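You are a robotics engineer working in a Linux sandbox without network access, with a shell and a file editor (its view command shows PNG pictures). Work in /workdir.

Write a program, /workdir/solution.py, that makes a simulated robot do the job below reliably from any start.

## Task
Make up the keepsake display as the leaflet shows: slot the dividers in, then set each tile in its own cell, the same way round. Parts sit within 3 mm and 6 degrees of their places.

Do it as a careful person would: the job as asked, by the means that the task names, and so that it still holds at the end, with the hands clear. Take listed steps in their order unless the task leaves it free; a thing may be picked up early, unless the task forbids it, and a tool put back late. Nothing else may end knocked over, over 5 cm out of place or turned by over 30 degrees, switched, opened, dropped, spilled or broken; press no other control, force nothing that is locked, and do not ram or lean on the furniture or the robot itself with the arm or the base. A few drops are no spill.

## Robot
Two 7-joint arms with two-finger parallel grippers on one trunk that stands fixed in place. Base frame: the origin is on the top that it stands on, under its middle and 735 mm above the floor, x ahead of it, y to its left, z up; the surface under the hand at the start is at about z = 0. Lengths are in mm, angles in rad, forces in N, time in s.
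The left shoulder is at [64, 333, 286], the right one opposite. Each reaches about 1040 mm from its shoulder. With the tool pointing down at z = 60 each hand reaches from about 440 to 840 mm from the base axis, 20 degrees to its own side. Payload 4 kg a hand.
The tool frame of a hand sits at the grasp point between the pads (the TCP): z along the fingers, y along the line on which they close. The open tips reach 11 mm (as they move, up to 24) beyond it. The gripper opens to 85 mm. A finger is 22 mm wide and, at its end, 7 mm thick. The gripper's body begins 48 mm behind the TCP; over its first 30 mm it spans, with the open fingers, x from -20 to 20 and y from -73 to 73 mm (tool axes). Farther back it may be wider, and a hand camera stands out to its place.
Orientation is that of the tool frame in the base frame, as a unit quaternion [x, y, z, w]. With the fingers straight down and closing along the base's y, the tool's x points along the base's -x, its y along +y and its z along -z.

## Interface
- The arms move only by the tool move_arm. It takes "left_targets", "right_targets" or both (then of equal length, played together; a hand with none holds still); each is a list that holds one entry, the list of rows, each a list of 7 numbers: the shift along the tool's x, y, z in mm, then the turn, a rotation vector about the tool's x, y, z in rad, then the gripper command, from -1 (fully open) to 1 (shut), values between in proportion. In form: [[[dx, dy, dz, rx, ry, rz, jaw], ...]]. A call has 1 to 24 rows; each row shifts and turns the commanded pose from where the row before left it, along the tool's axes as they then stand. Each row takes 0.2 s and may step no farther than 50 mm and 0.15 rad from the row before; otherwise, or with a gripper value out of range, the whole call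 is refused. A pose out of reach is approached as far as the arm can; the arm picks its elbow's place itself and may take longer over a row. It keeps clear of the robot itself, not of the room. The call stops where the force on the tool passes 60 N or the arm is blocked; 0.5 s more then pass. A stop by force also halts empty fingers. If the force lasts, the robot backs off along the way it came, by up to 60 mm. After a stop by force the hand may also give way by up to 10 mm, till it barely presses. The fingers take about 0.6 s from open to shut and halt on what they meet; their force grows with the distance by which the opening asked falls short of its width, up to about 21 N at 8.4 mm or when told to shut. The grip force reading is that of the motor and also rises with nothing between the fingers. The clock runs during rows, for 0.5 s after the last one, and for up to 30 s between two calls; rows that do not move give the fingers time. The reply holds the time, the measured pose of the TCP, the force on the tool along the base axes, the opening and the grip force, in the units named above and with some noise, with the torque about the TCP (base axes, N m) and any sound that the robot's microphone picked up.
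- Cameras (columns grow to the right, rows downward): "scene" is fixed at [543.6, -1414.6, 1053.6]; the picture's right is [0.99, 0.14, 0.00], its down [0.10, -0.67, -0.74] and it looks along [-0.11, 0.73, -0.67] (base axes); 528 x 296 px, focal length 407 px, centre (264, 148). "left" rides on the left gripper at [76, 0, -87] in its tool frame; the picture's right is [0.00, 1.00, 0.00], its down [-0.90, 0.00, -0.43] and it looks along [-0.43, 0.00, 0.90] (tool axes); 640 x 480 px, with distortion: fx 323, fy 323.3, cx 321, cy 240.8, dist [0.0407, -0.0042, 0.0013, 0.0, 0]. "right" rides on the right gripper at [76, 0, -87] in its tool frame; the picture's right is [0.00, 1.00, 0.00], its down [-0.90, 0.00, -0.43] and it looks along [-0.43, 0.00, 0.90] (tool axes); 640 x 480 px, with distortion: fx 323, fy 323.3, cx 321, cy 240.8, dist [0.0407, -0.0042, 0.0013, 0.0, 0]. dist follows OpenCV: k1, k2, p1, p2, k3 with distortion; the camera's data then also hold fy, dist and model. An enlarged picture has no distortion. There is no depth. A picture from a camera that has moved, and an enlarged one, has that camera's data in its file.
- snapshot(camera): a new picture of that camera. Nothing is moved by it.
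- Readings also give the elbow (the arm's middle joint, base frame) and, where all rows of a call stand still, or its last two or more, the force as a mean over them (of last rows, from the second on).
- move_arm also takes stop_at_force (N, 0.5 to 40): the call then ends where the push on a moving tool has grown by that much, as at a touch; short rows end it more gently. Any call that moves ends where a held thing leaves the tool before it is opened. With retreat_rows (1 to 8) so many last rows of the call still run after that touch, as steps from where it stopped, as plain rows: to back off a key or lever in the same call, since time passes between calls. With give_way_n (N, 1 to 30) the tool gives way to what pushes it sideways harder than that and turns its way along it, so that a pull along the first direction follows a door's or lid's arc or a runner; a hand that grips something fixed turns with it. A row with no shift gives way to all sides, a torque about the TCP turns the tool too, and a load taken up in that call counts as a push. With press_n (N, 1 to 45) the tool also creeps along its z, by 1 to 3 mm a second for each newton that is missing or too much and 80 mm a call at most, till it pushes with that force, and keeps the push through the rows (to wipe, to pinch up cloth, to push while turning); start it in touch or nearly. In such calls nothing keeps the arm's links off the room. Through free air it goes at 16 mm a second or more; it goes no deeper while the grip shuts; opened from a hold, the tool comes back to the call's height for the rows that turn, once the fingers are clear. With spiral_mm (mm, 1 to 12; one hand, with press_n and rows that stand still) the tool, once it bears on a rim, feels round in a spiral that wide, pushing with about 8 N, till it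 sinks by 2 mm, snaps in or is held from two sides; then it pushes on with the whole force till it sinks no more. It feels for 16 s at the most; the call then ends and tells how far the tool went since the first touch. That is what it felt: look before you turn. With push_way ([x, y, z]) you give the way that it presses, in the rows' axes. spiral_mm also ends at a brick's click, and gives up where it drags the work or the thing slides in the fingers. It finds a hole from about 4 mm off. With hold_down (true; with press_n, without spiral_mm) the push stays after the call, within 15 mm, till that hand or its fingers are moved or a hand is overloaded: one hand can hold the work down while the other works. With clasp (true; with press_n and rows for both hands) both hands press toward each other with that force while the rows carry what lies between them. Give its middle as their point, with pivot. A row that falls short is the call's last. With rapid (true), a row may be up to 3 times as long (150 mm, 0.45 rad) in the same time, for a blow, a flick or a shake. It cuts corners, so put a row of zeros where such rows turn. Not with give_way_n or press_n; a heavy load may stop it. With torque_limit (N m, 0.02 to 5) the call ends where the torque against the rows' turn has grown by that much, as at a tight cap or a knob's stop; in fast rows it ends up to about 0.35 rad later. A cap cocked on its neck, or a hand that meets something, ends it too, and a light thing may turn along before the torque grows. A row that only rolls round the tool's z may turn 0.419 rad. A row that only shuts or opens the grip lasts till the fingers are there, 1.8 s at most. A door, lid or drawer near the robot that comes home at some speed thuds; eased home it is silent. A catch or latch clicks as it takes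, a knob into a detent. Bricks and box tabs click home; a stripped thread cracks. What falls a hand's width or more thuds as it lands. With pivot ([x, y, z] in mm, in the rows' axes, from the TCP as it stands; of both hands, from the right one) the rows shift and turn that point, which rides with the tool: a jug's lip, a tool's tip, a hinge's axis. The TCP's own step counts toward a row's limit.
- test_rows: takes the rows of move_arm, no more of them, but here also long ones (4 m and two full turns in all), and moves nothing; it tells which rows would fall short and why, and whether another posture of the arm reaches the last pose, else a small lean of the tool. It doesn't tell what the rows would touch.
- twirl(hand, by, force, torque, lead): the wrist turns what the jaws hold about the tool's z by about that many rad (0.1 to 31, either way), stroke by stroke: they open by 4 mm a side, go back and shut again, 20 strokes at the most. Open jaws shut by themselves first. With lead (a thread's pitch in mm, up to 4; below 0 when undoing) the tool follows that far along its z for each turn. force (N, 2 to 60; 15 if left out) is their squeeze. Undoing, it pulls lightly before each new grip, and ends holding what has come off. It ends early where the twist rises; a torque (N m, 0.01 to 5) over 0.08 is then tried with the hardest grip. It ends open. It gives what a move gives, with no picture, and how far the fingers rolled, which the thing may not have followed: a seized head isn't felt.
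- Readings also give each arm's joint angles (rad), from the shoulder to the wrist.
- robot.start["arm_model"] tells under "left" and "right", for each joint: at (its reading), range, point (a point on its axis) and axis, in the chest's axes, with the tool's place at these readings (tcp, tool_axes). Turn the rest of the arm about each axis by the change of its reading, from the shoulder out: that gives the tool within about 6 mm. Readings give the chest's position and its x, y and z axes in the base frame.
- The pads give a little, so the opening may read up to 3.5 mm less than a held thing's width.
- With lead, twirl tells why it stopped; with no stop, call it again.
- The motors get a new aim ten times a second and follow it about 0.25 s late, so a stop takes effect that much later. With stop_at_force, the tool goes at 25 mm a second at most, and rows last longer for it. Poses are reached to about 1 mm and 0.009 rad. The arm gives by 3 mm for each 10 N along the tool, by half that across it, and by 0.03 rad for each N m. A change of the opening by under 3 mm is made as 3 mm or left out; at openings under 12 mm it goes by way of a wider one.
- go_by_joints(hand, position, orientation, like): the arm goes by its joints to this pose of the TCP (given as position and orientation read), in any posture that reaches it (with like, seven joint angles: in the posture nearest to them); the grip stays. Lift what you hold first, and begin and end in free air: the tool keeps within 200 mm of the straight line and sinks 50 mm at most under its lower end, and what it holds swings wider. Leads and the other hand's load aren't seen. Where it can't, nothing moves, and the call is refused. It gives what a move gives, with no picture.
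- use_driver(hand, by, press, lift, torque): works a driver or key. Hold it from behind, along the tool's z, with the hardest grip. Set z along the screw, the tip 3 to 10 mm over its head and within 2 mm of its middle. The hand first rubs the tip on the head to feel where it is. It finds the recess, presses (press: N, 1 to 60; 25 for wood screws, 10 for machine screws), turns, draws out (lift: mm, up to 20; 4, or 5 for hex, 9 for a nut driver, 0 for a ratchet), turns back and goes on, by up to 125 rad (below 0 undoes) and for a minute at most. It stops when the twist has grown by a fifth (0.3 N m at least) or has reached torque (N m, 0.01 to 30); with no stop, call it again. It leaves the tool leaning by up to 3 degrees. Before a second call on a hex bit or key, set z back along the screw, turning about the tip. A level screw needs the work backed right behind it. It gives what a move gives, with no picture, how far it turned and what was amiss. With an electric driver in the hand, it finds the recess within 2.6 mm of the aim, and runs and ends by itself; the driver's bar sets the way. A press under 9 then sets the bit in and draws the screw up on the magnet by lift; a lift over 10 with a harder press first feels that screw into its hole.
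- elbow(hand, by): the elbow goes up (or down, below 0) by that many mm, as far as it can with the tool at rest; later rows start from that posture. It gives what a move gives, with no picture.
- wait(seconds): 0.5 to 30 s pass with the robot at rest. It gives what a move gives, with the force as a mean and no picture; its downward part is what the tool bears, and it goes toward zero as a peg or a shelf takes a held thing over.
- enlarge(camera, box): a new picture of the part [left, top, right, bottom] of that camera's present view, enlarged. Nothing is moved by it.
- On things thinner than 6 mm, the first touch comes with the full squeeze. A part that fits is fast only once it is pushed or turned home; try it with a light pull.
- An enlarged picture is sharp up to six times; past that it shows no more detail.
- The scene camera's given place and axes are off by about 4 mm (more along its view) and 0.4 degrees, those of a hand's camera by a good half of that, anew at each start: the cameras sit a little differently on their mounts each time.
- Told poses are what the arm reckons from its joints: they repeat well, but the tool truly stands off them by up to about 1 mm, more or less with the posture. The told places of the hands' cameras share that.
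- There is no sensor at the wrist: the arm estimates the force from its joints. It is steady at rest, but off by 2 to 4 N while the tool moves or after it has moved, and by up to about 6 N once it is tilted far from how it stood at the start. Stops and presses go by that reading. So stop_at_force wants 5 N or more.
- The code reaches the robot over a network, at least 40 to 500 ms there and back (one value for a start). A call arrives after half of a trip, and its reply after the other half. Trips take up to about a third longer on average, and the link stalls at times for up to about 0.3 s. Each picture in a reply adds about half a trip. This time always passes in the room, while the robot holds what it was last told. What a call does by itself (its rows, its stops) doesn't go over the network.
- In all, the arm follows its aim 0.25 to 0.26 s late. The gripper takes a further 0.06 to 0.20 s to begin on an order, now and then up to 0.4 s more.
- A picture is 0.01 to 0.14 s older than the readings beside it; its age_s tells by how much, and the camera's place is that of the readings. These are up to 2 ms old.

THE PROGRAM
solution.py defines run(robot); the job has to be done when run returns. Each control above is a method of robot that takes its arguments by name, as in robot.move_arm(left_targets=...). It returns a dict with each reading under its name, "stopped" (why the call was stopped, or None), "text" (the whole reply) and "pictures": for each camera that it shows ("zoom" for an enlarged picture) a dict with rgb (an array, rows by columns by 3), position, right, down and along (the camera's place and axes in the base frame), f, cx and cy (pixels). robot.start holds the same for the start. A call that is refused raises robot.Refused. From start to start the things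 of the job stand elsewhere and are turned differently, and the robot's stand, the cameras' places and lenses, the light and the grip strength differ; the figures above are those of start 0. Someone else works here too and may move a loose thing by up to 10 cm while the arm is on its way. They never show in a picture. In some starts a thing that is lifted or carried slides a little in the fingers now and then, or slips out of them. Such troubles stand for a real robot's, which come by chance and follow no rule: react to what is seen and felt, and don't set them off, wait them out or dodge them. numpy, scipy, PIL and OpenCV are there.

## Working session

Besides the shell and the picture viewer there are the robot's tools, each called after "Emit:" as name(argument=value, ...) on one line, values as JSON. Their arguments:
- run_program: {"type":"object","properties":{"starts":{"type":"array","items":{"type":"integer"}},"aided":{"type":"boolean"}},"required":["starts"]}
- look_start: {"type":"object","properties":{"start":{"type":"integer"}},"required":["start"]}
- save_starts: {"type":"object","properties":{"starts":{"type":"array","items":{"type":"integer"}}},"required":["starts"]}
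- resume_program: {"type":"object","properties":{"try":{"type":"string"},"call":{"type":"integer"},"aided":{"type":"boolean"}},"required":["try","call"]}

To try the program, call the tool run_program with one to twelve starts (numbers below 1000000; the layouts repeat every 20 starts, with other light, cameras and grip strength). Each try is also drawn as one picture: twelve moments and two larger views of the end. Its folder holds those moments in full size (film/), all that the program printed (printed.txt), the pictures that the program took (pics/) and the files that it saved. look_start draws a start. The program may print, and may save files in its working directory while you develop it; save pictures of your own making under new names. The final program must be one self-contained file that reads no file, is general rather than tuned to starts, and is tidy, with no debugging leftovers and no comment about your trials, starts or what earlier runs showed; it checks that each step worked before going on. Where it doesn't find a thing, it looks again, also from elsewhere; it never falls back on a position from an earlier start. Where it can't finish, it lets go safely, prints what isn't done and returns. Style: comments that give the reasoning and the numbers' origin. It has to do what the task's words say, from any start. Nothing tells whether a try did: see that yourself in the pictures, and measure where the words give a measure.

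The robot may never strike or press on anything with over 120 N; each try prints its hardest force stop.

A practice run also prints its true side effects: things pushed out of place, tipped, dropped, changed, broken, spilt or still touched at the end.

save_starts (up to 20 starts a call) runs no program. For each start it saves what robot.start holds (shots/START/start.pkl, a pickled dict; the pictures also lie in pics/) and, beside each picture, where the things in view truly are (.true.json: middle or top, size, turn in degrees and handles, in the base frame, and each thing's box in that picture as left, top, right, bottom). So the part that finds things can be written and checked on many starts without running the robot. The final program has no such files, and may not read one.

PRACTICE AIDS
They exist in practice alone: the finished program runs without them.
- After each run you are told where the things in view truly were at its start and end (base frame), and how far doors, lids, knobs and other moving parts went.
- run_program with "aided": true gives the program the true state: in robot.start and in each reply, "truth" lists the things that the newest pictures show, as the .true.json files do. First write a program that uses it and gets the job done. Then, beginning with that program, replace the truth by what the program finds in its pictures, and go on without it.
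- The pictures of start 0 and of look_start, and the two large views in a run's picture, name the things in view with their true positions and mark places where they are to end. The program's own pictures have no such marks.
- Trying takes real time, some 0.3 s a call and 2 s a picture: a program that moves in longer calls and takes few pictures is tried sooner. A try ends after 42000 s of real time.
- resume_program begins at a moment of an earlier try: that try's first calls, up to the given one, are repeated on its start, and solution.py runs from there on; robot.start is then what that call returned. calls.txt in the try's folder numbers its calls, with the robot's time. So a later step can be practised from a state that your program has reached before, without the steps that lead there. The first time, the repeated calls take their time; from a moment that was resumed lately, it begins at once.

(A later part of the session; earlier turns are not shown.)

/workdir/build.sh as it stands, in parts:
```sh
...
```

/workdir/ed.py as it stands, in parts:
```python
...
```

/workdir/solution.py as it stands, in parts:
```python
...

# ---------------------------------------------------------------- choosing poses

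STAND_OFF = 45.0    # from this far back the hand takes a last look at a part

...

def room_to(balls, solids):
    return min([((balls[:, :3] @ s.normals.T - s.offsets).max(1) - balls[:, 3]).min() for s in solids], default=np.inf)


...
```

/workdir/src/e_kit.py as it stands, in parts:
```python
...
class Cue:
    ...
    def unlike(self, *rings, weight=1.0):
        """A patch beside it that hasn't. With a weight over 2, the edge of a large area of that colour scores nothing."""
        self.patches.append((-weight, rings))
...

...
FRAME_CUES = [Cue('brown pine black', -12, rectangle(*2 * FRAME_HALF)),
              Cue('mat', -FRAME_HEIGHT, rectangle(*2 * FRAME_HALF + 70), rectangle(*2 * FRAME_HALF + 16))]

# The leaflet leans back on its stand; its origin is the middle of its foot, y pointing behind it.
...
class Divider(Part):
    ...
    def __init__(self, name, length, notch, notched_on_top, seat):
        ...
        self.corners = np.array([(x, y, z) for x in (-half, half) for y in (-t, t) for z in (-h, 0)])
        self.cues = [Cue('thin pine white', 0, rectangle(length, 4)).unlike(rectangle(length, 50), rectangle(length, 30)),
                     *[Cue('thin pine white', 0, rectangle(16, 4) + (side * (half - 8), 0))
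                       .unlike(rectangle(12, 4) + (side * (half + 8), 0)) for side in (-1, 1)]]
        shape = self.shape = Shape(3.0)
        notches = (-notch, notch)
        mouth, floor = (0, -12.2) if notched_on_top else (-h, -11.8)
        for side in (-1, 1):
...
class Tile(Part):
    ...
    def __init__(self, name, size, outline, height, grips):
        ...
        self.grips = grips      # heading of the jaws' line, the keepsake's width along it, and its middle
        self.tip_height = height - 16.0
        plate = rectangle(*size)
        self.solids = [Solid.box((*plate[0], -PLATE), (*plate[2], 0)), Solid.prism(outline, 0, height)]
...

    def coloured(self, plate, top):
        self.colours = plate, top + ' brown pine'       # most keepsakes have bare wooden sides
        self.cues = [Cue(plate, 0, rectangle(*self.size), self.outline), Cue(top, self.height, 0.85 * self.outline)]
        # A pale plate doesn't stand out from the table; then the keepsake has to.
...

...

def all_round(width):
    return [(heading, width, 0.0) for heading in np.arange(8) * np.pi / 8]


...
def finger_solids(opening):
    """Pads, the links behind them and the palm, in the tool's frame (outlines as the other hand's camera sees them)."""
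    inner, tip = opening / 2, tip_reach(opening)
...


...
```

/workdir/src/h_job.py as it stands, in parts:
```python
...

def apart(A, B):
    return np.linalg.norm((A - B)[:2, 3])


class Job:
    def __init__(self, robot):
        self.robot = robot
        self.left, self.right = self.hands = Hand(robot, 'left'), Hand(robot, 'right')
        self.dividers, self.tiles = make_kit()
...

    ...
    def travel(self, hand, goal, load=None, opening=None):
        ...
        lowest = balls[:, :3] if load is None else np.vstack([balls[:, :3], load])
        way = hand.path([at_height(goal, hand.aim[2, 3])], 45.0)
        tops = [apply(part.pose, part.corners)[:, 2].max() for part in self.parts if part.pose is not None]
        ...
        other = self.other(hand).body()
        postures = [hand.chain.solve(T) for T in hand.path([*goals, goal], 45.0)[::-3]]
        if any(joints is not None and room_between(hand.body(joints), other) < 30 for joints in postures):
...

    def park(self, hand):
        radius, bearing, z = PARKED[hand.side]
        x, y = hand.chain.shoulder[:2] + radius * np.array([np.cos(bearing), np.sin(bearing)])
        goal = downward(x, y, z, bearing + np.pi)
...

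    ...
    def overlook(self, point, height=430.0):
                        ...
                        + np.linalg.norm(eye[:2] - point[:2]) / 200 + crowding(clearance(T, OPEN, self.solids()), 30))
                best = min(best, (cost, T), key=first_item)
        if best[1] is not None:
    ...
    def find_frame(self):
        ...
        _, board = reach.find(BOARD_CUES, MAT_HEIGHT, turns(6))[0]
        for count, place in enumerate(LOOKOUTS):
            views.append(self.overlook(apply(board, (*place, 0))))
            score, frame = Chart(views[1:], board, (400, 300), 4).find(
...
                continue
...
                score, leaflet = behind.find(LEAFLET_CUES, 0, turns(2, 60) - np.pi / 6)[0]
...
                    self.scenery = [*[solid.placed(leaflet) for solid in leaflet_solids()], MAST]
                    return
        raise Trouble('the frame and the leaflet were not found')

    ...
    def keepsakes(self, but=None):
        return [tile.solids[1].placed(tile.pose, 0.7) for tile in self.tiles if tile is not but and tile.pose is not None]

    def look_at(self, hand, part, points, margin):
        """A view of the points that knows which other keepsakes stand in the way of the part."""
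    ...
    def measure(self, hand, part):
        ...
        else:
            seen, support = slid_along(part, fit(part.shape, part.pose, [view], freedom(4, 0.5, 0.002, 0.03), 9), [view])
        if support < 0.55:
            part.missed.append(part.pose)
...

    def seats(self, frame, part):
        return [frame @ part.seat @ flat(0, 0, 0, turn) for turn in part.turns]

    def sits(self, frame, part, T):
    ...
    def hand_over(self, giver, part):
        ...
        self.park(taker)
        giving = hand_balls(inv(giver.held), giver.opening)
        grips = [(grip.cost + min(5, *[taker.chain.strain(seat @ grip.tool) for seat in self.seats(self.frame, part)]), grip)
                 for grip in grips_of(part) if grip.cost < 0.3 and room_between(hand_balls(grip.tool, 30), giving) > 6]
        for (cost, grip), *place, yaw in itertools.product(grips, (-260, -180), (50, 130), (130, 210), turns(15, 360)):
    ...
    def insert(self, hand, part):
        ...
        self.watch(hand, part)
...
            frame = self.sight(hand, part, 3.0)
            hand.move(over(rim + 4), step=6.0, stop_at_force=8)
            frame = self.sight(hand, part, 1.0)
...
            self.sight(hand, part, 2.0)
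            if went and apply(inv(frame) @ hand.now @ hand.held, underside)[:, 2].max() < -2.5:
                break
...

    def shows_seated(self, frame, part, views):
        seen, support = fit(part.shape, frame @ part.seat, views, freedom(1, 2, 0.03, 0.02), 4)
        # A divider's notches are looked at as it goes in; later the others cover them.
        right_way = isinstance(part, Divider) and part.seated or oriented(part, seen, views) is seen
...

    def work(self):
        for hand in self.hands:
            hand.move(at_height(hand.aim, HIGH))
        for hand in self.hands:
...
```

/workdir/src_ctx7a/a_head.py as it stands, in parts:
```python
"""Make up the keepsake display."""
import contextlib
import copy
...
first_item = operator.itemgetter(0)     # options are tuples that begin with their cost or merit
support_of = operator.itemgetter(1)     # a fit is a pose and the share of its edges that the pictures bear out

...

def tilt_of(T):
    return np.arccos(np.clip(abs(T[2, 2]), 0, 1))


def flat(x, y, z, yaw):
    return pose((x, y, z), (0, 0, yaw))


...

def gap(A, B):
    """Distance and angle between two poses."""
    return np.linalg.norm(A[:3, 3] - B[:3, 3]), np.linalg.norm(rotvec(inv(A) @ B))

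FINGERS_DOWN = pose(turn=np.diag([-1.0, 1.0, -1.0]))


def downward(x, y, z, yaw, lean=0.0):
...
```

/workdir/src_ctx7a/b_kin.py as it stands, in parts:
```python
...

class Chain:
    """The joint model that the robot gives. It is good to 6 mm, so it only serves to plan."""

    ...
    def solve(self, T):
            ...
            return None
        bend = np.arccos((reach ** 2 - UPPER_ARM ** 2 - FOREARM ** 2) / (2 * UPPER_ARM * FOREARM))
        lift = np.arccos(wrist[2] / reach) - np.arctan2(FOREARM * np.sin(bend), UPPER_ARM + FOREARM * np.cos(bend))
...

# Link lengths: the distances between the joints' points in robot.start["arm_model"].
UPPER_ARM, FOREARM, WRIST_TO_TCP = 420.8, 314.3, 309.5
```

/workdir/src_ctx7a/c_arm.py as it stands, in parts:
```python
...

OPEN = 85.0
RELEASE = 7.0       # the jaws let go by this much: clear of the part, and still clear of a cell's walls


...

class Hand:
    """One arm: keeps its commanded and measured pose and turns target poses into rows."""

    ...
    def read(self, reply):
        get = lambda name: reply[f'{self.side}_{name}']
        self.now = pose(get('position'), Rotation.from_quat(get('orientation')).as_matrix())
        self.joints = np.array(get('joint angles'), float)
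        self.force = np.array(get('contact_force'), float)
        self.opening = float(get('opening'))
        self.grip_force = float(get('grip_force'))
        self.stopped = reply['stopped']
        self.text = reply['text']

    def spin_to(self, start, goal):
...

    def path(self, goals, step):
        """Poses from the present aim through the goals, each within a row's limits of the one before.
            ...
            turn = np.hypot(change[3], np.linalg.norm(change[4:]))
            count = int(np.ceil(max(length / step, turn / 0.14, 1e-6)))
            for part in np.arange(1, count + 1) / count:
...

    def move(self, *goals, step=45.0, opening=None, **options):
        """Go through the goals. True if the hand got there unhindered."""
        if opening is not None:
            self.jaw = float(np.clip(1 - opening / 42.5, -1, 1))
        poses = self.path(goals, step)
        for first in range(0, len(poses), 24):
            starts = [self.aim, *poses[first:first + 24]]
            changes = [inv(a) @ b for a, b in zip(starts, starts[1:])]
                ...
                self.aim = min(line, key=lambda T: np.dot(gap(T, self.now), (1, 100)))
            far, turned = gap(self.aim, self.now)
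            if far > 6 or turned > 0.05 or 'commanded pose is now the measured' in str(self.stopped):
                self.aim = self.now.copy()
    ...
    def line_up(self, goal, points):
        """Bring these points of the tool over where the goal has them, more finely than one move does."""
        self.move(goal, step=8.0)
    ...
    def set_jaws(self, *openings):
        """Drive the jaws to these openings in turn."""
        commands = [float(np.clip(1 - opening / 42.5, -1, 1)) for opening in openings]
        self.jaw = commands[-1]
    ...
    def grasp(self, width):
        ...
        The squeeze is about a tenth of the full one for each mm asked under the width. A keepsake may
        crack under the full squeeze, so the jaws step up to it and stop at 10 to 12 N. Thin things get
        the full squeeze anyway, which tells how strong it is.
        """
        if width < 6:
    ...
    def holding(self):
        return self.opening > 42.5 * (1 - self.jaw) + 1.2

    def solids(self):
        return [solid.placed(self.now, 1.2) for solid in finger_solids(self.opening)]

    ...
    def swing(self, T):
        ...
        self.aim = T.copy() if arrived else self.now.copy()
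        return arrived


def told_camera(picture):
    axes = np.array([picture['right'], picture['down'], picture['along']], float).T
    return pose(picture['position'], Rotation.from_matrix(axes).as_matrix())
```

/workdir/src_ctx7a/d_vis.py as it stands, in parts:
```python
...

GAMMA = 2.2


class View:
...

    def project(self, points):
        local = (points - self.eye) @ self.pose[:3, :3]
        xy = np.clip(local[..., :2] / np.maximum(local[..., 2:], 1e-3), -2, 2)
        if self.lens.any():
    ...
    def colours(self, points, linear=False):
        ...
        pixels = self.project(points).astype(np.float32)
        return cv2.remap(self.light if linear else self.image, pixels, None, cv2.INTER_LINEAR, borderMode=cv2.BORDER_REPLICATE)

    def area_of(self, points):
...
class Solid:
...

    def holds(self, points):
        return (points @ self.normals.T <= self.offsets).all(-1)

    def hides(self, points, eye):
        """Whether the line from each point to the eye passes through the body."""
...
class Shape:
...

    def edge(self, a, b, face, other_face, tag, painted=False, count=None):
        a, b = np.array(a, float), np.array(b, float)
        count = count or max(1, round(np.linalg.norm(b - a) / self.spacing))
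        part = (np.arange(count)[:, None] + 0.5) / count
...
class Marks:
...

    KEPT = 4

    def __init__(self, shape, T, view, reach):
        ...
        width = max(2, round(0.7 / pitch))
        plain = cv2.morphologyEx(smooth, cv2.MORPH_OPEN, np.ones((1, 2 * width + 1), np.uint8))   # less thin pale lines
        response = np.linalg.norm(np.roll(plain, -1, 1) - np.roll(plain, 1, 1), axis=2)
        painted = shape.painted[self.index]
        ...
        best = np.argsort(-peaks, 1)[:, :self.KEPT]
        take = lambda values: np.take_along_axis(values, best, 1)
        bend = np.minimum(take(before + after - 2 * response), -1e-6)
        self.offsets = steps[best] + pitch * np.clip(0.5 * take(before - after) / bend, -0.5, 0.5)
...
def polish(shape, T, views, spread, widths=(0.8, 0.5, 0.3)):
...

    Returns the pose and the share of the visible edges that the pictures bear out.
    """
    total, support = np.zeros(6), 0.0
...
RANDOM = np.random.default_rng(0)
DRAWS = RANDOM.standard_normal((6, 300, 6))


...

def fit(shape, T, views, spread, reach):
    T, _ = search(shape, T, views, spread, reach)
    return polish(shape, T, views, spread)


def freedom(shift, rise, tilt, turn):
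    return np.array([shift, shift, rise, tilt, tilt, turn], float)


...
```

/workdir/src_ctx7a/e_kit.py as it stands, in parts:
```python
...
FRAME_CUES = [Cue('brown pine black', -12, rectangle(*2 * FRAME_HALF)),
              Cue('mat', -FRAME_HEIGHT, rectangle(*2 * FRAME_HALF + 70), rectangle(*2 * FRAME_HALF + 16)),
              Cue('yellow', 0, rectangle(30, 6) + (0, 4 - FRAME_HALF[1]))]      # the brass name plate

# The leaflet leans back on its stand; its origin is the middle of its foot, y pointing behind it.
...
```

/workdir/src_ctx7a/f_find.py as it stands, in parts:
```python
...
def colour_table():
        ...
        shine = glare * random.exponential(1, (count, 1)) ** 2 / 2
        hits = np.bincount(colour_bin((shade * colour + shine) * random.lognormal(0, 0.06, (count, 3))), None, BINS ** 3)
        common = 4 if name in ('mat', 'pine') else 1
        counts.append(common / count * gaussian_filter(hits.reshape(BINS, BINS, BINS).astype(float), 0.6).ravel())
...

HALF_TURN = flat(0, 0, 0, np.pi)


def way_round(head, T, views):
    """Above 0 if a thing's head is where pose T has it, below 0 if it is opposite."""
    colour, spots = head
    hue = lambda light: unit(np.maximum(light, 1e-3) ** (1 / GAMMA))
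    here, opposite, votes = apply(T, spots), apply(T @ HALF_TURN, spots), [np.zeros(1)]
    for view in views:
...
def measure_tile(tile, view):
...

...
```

```bash
cd /workdir && diff -r src src_ctx7a && python3 - <<'E'
exec(open('ed.py').read())
sub('src/e_kit.py', [("""              Cue('mat', -FRAME_HEIGHT, rectangle(*2 * FRAME_HALF + 70), rectangle(*2 * FRAME_HALF + 16)),
              Cue('yellow', 0, rectangle(30, 6) + (0, 4 - FRAME_HALF[1]))]      # the brass name plate
""", """              Cue('mat', -FRAME_HEIGHT, rectangle(*2 * FRAME_HALF + 70), rectangle(*2 * FRAME_HALF + 16))]
""")])
between('src/h_job.py', "        for count, place in enumerate(LOOKOUTS):", "        raise Trouble('the frame and the leaflet were not found')", '''        for count, place in enumerate(LOOKOUTS):
            views.append(self.overlook(apply(board, (*place, 0))))
            score, frame = Chart(views[1:], board, (400, 300), 4).find(
                FRAME_CUES, MAT_HEIGHT + FRAME_HEIGHT, turns(3))[0]
            if score < 0.75:    # wood with mat all round it scores near 1; with mat half way round, 0.7
                continue
            # The leaflet faces the frame from behind. That tells which side is the front more surely than
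            # the brass name plate does, which glare can turn white.
            for front in (frame, frame @ HALF_TURN):
                behind = Chart(views[1:], front @ pose((0, 220, 0)), (450, 260), 4)
                score, leaflet = behind.find(LEAFLET_CUES, 0, turns(2, 60) - np.pi / 6)[0]
                # It scores about 0.7 if both ends of its foot show, and 0.5 if only one does.
                if score > (0.6 if count < 4 else 0.45):
                    self.frame, self.leaflet = front, leaflet
                    self.scenery = [*[solid.placed(leaflet) for solid in leaflet_solids()], MAST]
                    return
''')
sub('src/h_job.py', [("""        for _ in range(5):
            frame = self.sight(hand, part, 3.0)
""", """        # If it meets the rim twice, the cameras err by more than its 1 mm of play: then the hand aims off by that.
        for aside in ((0, 0), (0, 0), (1, 0), (-1, 0), (0, 1), (0, -1)):
            frame = self.sight(hand, part, 3.0)
"""), ("""            hand.line_up(over(rim + 2), apply(hand.held, underside))
            went = hand.move(over(rim - 7), step=1.4, stop_at_force=6)
""", """            off = hand.aim[:3, :2] @ aside * (1, 1, 0)
            hand.line_up(shifted(over(rim + 2), off), apply(hand.held, underside))
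            went = hand.move(shifted(over(rim - 7), off), step=1.4, stop_at_force=6)
""")])
E
./build.sh dev; awk '/== cork/,0' runs/023_start155/log.txt | grep -v "frame [0-9]" | cut -c1-150 | sed -E 's/ +/ /g' | head -14
```

```text
2098 solution.py
== cork real 775
 mv r 4 [ 498.3 -420.2 103.9] e [-0.68 0.52 -0.3 ] 3.9 F [ 0. 0.7 -0.4] op 85.0 0.0 
 fit measure_tile [175] [ 40.81 -32.32 -5.34] [ 1.21 0.22 120.05] 0.29
 at [ 529.05 -355.75 10.66] [ -0.6 -1.15 -134.88]
PRINT Trying again: the cork is not where it was seen.
 mv l 2 [197.7 -96.9 284.9] e [ 0.17 0.52 -0.52] 5.7 F [-1.3 -2.1 -0.4] op 85.0 0.0 
 mv r 2 [ 498.2 -420.3 153.7] e [-0.78 0.42 -0.5 ] 3.9 F [-0.2 0.8 0.8] op 85.0 0.1 
 mv r 2 [ 499. -420.2 154.2] e [0.02 0.52 0. ] 5.2 F [-0.6 1.5 0.9] op 85.0 0.1 
 mv r 4 [ 486.2 -443.1 324.7] e [ 0.51 0.39 -0.48] 6.2 F [-0.3 -0.2 0.1] op 85.0 0.0 
 find teal 0.71 [ 593. -370.] 105 | 0.13 [ 364. -306.] 55 | 0.12 [ 496. -628.] 125 |
 mv r 8 [ 573.9 -370.1 103.6] e [ 0.24 -0.18 -0.6 ] 4.5 F [-0.6 1.7 0.9] op 85.0 0.0 
 fit measure_tile [177] [-1.06 -1.16 2.62] [ 1.33 0.83 179.12] 0.79
 at [ 594.65 -370.25 18.62] [ -0.1 -1.08 -75.81]
 plan right ('F', 24.0, 0.0, 'tool tilt 1')
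```

```bash
cd /workdir && python3 - <<'E'
exec(open('ed.py').read())
sub('src/a_head.py', [('"""Make up the keepsake display."""\n', '''"""Make up the keepsake display: slot four dividers into the frame, then set nine tiles into their cells.

The leaflet's order and plan, and the parts' sizes, are written down in make_kit(). Where things stand is
found from pictures alone:

1. Colours in wide views give the rough places of the board, the frame, the leaflet and the parts.
2. Each hand looks at the frame from three sides, which gives the frame's pose and its camera's true seat.
3. A part is measured by fitting its edges to close views, and then taken.
4. It has 1 mm of play in its place, less than the errors of arm and camera add up to. So the held part and
   the frame are measured in the same pictures, from both hands, and those errors cancel.
5. It is eased in under a force stop, let go and looked at. What has moved or fallen is sought and taken anew.

Lengths are in mm, angles in rad, forces in N. A fit's "support" is the share of a thing's visible edges that
the pictures bear out. Shade and glare leave a right fit 0.6 to 0.9, and chance gives a wrong one about 0.3:
the limits on it lie between these, the lower the more of the thing the fingers or the walls hide.
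"""
'''),
("""def flat(x, y, z, yaw):
""", '''def flat(x, y, z, yaw):
    """A level pose."""
'''),
("""def tilt_of(T):
""", '''def tilt_of(T):
    """The angle between a pose's z axis and the vertical, up or down."""
'''),
("""FINGERS_DOWN = pose(turn=np.diag([-1.0, 1.0, -1.0]))
""", """FINGERS_DOWN = pose(turn=np.diag([-1.0, 1.0, -1.0]))
HALF_TURN = flat(0, 0, 0, np.pi)
"""),
("""# a fit is a pose and the share of its edges that the pictures bear out""", """# a fit is a pose and its support"""),
('''def gap(A, B):
''', '''def apart(A, B):
    """The distance between two poses as seen from above."""
    return np.linalg.norm((A - B)[:2, 3])


def gap(A, B):
''')])
sub('src/b_kin.py', [('''

# Link lengths: the distances between the joints' points in robot.start["arm_model"].
UPPER_ARM, FOREARM, WRIST_TO_TCP = 420.8, 314.3, 309.5
''', ''), ('''class Chain:
''', '''# Link lengths: the distances between the joints' points in robot.start["arm_model"].
UPPER_ARM, FOREARM, WRIST_TO_TCP = 420.8, 314.3, 309.5


class Chain:
'''),
("""        bend = np.arccos((reach""", """        # The triangle of upper arm and forearm gives a first guess, and Newton steps do the rest.
        bend = np.arccos((reach""")])
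sub('src/c_arm.py', [("""OPEN = 85.0
RELEASE = 7.0       # the jaws let go by this much: clear of the part, and still clear of a cell's walls
""", """ROWS, LONGEST_STEP, LARGEST_TURN = 24, 45.0, 0.14       # a call takes 24 rows of up to 50 mm and 0.15 rad
OPEN = 85.0         # the jaws' full opening
RELEASE = 7.0       # the jaws let go by this much: clear of the part, and still clear of a cell's walls
# Force stops are set at 6 to 8 N throughout, just over the 2 to 4 N by which the reading errs in motion.
"""),
("""class Hand:
""", '''def jaw_command(opening):
    return float(np.clip(1 - 2 * opening / OPEN, -1, 1))


def told_camera(picture):
    """The camera's pose as a picture's data tell it."""
    axes = np.array([picture['right'], picture['down'], picture['along']], float).T
    return pose(picture['position'], Rotation.from_matrix(axes).as_matrix())


class Hand:
'''),
("""        return arrived


def told_camera(picture):
    axes = np.array([picture['right'], picture['down'], picture['along']], float).T
    return pose(picture['position'], Rotation.from_matrix(axes).as_matrix())
""", """        return arrived
"""),
("""        get = lambda name: reply[f'{self.side}_{name}']
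""", """        def get(name):
            return reply[f'{self.side}_{name}']

"""),
("""        self.force = np.array(get('contact_force'), float)
""", ""), ("""        self.text = reply['text']
""", ""),
("turn / 0.14,", "turn / LARGEST_TURN,"),
("def path(self, goals, step):", "def path(self, goals, step=LONGEST_STEP):"),
("step=45.0, opening", "step=LONGEST_STEP, opening"),
("self.jaw = float(np.clip(1 - opening / 42.5, -1, 1))", "self.jaw = jaw_command(opening)"),
("range(0, len(poses), 24)", "range(0, len(poses), ROWS)"), ("first + 24]", "first + ROWS]"),
("""            far, turned = gap(self.aim, self.now)
""", """            # Poses are reached to 1 mm and 0.009 rad; at six times that, the arm has fallen short.
            far, turned = gap(self.aim, self.now)
"""),
('''"""Bring these points of the tool over where the goal has them, more finely than one move does."""''',
 '''"""Bring these points of the tool over where the goal has them, to two thirds of a part's 1 mm of play."""'''),
("[float(np.clip(1 - opening / 42.5, -1, 1)) for opening in openings]", "[jaw_command(opening) for opening in openings]"),
("""        crack under the full squeeze, so the jaws step up to it and stop at 10 to 12 N. Thin things get
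        the full squeeze anyway, which tells how strong it is.
""", """        crack under the full squeeze, so the jaws come up to it in their least steps, of just over 3 mm, and
        stop at 10 to 12 N. Things under 6 mm get the full squeeze anyway, which tells how strong it is.
"""),
("""        return self.opening > 42.5 * (1 - self.jaw) + 1.2

    def solids(self):
""", '''        """Whether something keeps the jaws wider than asked."""
        return self.opening > OPEN / 2 * (1 - self.jaw) + 1.2

    def solids(self):
        """The fingers where they stand now, grown by the error of the told pose."""
'''),
])
sub('src/d_vis.py', [("GAMMA = 2.2\n", "GAMMA = 2.2     # of an ordinary picture: undoing it gives values in proportion to the light\n"),
("""        return cv2.remap(self.light if linear else self.image, pixels, None, cv2.INTER_LINEAR, borderMode=cv2.BORDER_REPLICATE)
""", """        source = self.light if linear else self.image
        return cv2.remap(source, pixels, None, cv2.INTER_LINEAR, borderMode=cv2.BORDER_REPLICATE)
"""),
("""    def project(self, points):
""", '''    def project(self, points):
        """The pixels of these points, by OpenCV's model of a lens."""
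'''),
("""    def edge(self, a, b, face, other_face, tag, painted=False, count=None):
""", '''    def edge(self, a, b, face, other_face, tag, painted=False, count=None):
        """A straight edge, which shows to an eye that sees either of the faces with these normals."""
'''),
("""        plain = cv2.morphologyEx(smooth, cv2.MORPH_OPEN, np.ones((1, 2 * width + 1), np.uint8))   # less thin pale lines
""", """        # Edges are sought with the thin pale lines taken out, and painted lines as ridges.
        plain = cv2.morphologyEx(smooth, cv2.MORPH_OPEN, np.ones((1, 2 * width + 1), np.uint8))
"""),
("""        take = lambda values: np.take_along_axis(values, best, 1)
        bend =""", """
        def take(values):
            return np.take_along_axis(values, best, 1)

        # A parabola through each peak and its neighbours places it between the pixels.
        bend ="""),
("    KEPT = 4\n", "    KEPT = 4    # the strongest may be a shadow or a neighbouring edge, so several are kept\n"),
("""DRAWS = RANDOM.standard_normal((6, 300, 6))
""", """DRAWS = RANDOM.standard_normal((6, 300, 6))     # six rounds of 300 changes of pose
"""),
("""def fit(shape, T, views, spread, reach):
""", '''def fit(shape, T, views, spread, reach):
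    """The pose and its support, from a guess whose edges lie within `reach` of the true ones."""
'''),
("""def freedom(shift, rise, tilt, turn):
""", '''def freedom(shift, rise, tilt, turn):
    """The doubt about a pose: sideways, up and down, about the level axes and about the vertical."""
'''),
("""    Returns the pose and the share of the visible edges that the pictures bear out.
""", """    Returns the pose and its support.
"""),
])
sub('src/e_kit.py', [('''"""A patch beside it that hasn't. With a weight over 2, the edge of a large area of that colour scores nothing."""''',
 '''"""A patch beside it that hasn't. With a weight over 2, the edge of a large such area scores nothing."""'''),
("""        self.cues = [Cue('thin pine white', 0, rectangle(length, 4)).unlike(rectangle(length, 50), rectangle(length, 30)),
""", """        # From above it is a thin pale streak that ends at both ends, which tells a long one from a short one.
        self.cues = [Cue('thin pine white', 0, rectangle(length, 4))
                     .unlike(rectangle(length, 50), rectangle(length, 30)),
"""),
("""        notches = (-notch, notch)
""", """        notches = (-notch, notch)       # half its height deep and 4.5 mm wide, opening to 7.4 at the mouth
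"""),
("""        self.tip_height = height - 16.0
""", """        self.tip_height = height - 16.0     # the pads cover the top 16 mm of the keepsake
"""),
("""    def coloured(self, plate, top):
""", '''    def coloured(self, plate, top):
        """Its plate and the top of its keepsake have these colours."""
'''),
("""def all_round(width):
""", '''def all_round(width):
    """The grips on a round keepsake."""
'''),
('''    """Pads, the links behind them and the palm, in the tool's frame (outlines as the other hand's camera sees them)."""''',
 '''    """Pads, the links behind them and the palm, in the tool's frame (outlines taken off pictures of the hand)."""'''),
])
sub('src/f_find.py', [("""        hits = np.bincount(colour_bin((shade * colour + shine) * random.lognormal(0, 0.06, (count, 3))), None, BINS ** 3)
""", """        cast = random.lognormal(0, 0.06, (count, 3))
        hits = np.bincount(colour_bin((shade * colour + shine) * cast), None, BINS ** 3)
"""),
("""HALF_TURN = flat(0, 0, 0, np.pi)


""", '''def hue(light):
    """A colour without its brightness."""
    return unit(np.maximum(light, 1e-3) ** (1 / GAMMA))


'''),
("""    hue = lambda light: unit(np.maximum(light, 1e-3) ** (1 / GAMMA))
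""", ""),
("Returns it with the share of edges borne out.", "Returns it with its support."),
("and the share of edges borne out.", "and its support."),
("""        for tilt, heights in ((0.0, (10, 19, 26, 48))""", """        # Level, its plate's top is at 10 mm on the table, 19 on the mat, about 26 in the frame and 48 on its rim.
        for tilt, heights in ((0.0, (10, 19, 26, 48))"""),
("key=lambda f: f[0])", "key=first_item)"),
("""def room_to(balls, solids):
""", '''def room_to(balls, solids):
    """The least room between these balls and these solids."""
'''),
("""# ---------------------------------------------------------------- choosing poses
""", """# ---------------------------------------------------------------- choosing poses
# Costs only rank options. They are scaled so that a joint close to its stop costs 1, and the impossible is inf.
"""),
])
between('src/h_job.py', "            # The leaflet faces the frame from behind. That", "        raise Trouble('the frame and the leaflet were not found')", '''            # The leaflet faces the frame from behind. That tells which side is the front more surely than
            # the brass name plate does, which glare can turn white.
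            sides = []
            for way in (frame, frame @ HALF_TURN):
                behind = Chart(views[1:], way @ pose((0, 220, 0)), (450, 260), 4)
                sides.append((*behind.find(LEAFLET_CUES, 0, turns(2, 60) - np.pi / 6)[0], way))
            score, leaflet, frame = max(sides, key=first_item)
            # It scores about 0.7 if both ends of its foot show, and 0.5 if only one does.
            if score > (0.6 if count < 4 else 0.4):
                self.frame, self.leaflet = frame, leaflet
                self.scenery = [*[solid.placed(leaflet) for solid in leaflet_solids()], MAST]
                return
''')
sub('src/h_job.py', [("""def apart(A, B):
    return np.linalg.norm((A - B)[:2, 3])


class Job:
""", '''class Job:
    """What is known of the table, and the steps of the work."""

'''),
("hand.path([at_height(goal, hand.aim[2, 3])], 45.0)", "hand.path([at_height(goal, hand.aim[2, 3])])"),
("hand.path([*goals, goal], 45.0)", "hand.path([*goals, goal])"),
("""        return [tile.solids[1].placed(tile.pose, 0.7) for tile in self.tiles if tile is not but and tile.pose is not None]
""", """        return [tile.solids[1].placed(tile.pose, 0.7) for tile in self.tiles
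                if tile is not but and tile.pose is not None]
"""),
("""            seen, support = slid_along(part, fit(part.shape, part.pose, [view], freedom(4, 0.5, 0.002, 0.03), 9), [view])
""", """            rough = fit(part.shape, part.pose, [view], freedom(4, 0.5, 0.002, 0.03), 9)
            seen, support = slid_along(part, rough, [view])
"""),
("""        giving = hand_balls(inv(giver.held), giver.opening)
        grips = [(grip.cost + min(5, *[taker.chain.strain(seat @ grip.tool) for seat in self.seats(self.frame, part)]), grip)
""", """        giving, seats = hand_balls(inv(giver.held), giver.opening), self.seats(self.frame, part)
        grips = [(grip.cost + min(5, *[taker.chain.strain(seat @ grip.tool) for seat in seats]), grip)
"""),
("""    def park(self, hand):
""", '''    def park(self, hand):
        """Take an empty hand up and away, to its own side."""
'''),
("""    def seats(self, frame, part):
""", '''    def seats(self, frame, part):
        """The poses in which the part would be in its place and the right way round."""
'''),
("""            self.sight(hand, part, 2.0)
""", """            # A part that meets the rim may tip in the fingers and stop nothing, so its whole underside must show in.
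            self.sight(hand, part, 2.0)
"""),
("""    def shows_seated(self, frame, part, views):
""", '''    def shows_seated(self, frame, part, views):
        """Whether these views show the part in its place and the right way round."""
'''),
("""    def work(self):
""", '''    def work(self):
        """Find everything, then follow the leaflet: first the dividers, then the tiles."""
'''),
])
sub('src/z_debug.py', [("_send0 = Hand.send\n", """_read0 = Hand.read
def _read(self, reply):
    _read0(self, reply); self.force = np.array(reply[self.side + '_contact_force'], float); self.text = reply['text']
Hand.read = _read
_send0 = Hand.send
""")])
E
./build.sh && awk 'length>120{print FILENAME": "FNR": "length}' solution.py; python3 - <<'E'
import ast,re,collections
s=open('/workdir/solution.py').read(); t=ast.parse(s)
use=collections.Counter(); defs=set()
for n in ast.walk(t):
    if isinstance(n,ast.Name): (use.update([n.id]) if isinstance(n.ctx,ast.Load) else defs.add(n.id))
    elif isinstance(n,ast.Attribute): (use.update([n.attr]) if isinstance(n.ctx,ast.Load) else defs.add(n.attr))
    elif isinstance(n,(ast.FunctionDef,ast.ClassDef)): defs.add(n.name)
    elif isinstance(n,ast.arg): defs.add(n.arg)
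    elif isinstance(n,ast.alias): defs.add(n.asname or n.name)
print('unused',[d for d in defs if not use[d]])
import builtins
print('undefined',{n.id for n in ast.walk(t) if isinstance(n,ast.Name) and n.id not in defs and not hasattr(builtins,n.id)})
for f in ast.walk(t):
    if isinstance(f,ast.FunctionDef):
        L={n.id for n in ast.walk(f) if isinstance(n,ast.Name) and isinstance(n.ctx,ast.Load)}
        S={n.id for n in ast.walk(f) if isinstance(n,ast.Name) and isinstance(n.ctx,ast.Store)}|{a.arg for a in f.args.args}
        if S-L-{'_','self'}: print(f.name,S-L-{'_','self'})
E
grep -n -i -E "trial|start [0-9]|runs?/|debug|earlier" solution.py
```

```text
2046 solution.py
solution.py: 1007: 121
solution.py: 1592: 122
solution.py: 1618: 121
solution.py: 1777: 125
unused ['_', 'run', 'holds']
undefined {'trouble'}Traceback (most recent call last):
  File "<stdin>", line 180, in <module>
  File "<string>", line 4, in sub
AssertionError: ('src/f_find.py', 0, 'def room_to(balls, solids):\n')
```

```bash
cd /workdir && python3 - <<'E'
exec(open('ed.py').read())
sub('src/d_vis.py', [("""    def holds(self, points):
        return (points @ self.normals.T <= self.offsets).all(-1)

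""", "")])
sub('src/f_find.py', [("""        hits = np.bincount(colour_bin((shade * colour + shine) * random.lognormal(0, 0.06, (count, 3))), None, BINS ** 3)
""", """        cast = random.lognormal(0, 0.06, (count, 3))
        hits = np.bincount(colour_bin((shade * colour + shine) * cast), None, BINS ** 3)
"""),
("""HALF_TURN = flat(0, 0, 0, np.pi)


""", '''def hue(light):
    """A colour without its brightness."""
    return unit(np.maximum(light, 1e-3) ** (1 / GAMMA))


'''),
("""    hue = lambda light: unit(np.maximum(light, 1e-3) ** (1 / GAMMA))
""", ""),
("Returns it with the share of edges borne out.", "Returns it with its support."),
("and the share of edges borne out.", "and its support."),
("""        for tilt, heights in ((0.0, (10, 19, 26, 48))""", """        # Level, its plate's top is at 10 mm on the table, 19 on the mat, about 26 in the frame and 48 on its rim.
        for tilt, heights in ((0.0, (10, 19, 26, 48))"""),
("key=lambda f: f[0])", "key=first_item)")])
sub('src/g_plan.py', [
("""def room_to(balls, solids):
""", '''def room_to(balls, solids):
    """The least room between these balls and these solids."""
'''),
("""# ---------------------------------------------------------------- choosing poses
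""", """# ---------------------------------------------------------------- choosing poses
# Costs only rank options. They are scaled so that a joint close to its stop costs 1, and the impossible is inf.
"""),
])
between('src/h_job.py', "            # The leaflet faces the frame from behind. That", "        raise Trouble('the frame and the leaflet were not found')", '''            # The leaflet faces the frame from behind. That tells which side is the front more surely than
            # the brass name plate does, which glare can turn white.
            sides = []
            for way in (frame, frame @ HALF_TURN):
                behind = Chart(views[1:], way @ pose((0, 220, 0)), (450, 260), 4)
                sides.append((*behind.find(LEAFLET_CUES, 0, turns(2, 60) - np.pi / 6)[0], way))
            score, leaflet, frame = max(sides, key=first_item)
            # It scores about 0.7 if both ends of its foot show, and 0.5 if only one does.
            if score > (0.6 if count < 4 else 0.4):
                self.frame, self.leaflet = frame, leaflet
                self.scenery = [*[solid.placed(leaflet) for solid in leaflet_solids()], MAST]
                return
''')
sub('src/h_job.py', [("""def apart(A, B):
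    return np.linalg.norm((A - B)[:2, 3])


class Job:
""", '''class Job:
    """What is known of the table, and the steps of the work."""

'''),
("hand.path([at_height(goal, hand.aim[2, 3])], 45.0)", "hand.path([at_height(goal, hand.aim[2, 3])])"),
("hand.path([*goals, goal], 45.0)", "hand.path([*goals, goal])"),
("""        return [tile.solids[1].placed(tile.pose, 0.7) for tile in self.tiles if tile is not but and tile.pose is not None]
""", """        return [tile.solids[1].placed(tile.pose, 0.7) for tile in self.tiles
                if tile is not but and tile.pose is not None]
"""),
("""            seen, support = slid_along(part, fit(part.shape, part.pose, [view], freedom(4, 0.5, 0.002, 0.03), 9), [view])
""", """            rough = fit(part.shape, part.pose, [view], freedom(4, 0.5, 0.002, 0.03), 9)
            seen, support = slid_along(part, rough, [view])
"""),
("""        giving = hand_balls(inv(giver.held), giver.opening)
        grips = [(grip.cost + min(5, *[taker.chain.strain(seat @ grip.tool) for seat in self.seats(self.frame, part)]), grip)
""", """        giving, seats = hand_balls(inv(giver.held), giver.opening), self.seats(self.frame, part)
        grips = [(grip.cost + min(5, *[taker.chain.strain(seat @ grip.tool) for seat in seats]), grip)
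"""),
("""    def park(self, hand):
""", '''    def park(self, hand):
        """Take an empty hand up and away, to its own side."""
'''),
("""    def seats(self, frame, part):
""", '''    def seats(self, frame, part):
        """The poses in which the part would be in its place and the right way round."""
'''),
("""            self.sight(hand, part, 2.0)
""", """            # A part that meets the rim may tip in the fingers and stop nothing, so its whole underside must show in.
            self.sight(hand, part, 2.0)
"""),
("""    def shows_seated(self, frame, part, views):
""", '''    def shows_seated(self, frame, part, views):
        """Whether these views show the part in its place and the right way round."""
'''),
("""    def work(self):
""", '''    def work(self):
        """Find everything, then follow the leaflet: first the dividers, then the tiles."""
'''),
])
sub('src/z_debug.py', [("_send0 = Hand.send\n", """_read0 = Hand.read
def _read(self, reply):
    _read0(self, reply); self.force = np.array(reply[self.side + '_contact_force'], float); self.text = reply['text']
Hand.read = _read
_send0 = Hand.send
""")])
E
cat > lint.py <<'E'
import ast,re,collections,builtins
s=open('/workdir/solution.py').read(); t=ast.parse(s)
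use=collections.Counter(); defs={'trouble'}
for n in ast.walk(t):
    if isinstance(n,ast.Name): (use.update([n.id]) if isinstance(n.ctx,ast.Load) else defs.add(n.id))
    elif isinstance(n,ast.Attribute): (use.update([n.attr]) if isinstance(n.ctx,ast.Load) else defs.add(n.attr))
    elif isinstance(n,(ast.FunctionDef,ast.ClassDef)): defs.add(n.name)
    elif isinstance(n,ast.arg): defs.add(n.arg)
    elif isinstance(n,ast.alias): defs.add(n.asname or n.name)
print('unused',[d for d in defs if not use[d]])
print('undefined',{n.id for n in ast.walk(t) if isinstance(n,ast.Name) and n.id not in defs and not hasattr(builtins,n.id)})
for f in ast.walk(t):
    if isinstance(f,ast.FunctionDef):
        L={n.id for n in ast.walk(f) if isinstance(n,ast.Name) and isinstance(n.ctx,ast.Load)}
        S={n.id for n in ast.walk(f) if isinstance(n,ast.Name) and isinstance(n.ctx,ast.Store)}|{a.arg for a in f.args.args}
        if S-L-{'_','self'}: print(f.name,S-L-{'_','self'})
print('long',[i+1 for i,l in enumerate(s.split('\n')) if len(l)>120])
E
./build.sh && python3 lint.py; grep -n -i -E "trial|start [0-9]|runs?/|debug|earlier" solution.py; cp -r src src_ctx7b; ./build.sh dev
```

```text
2055 solution.py
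unused ['_', 'run']
undefined set()
long []
2159 solution.py
```

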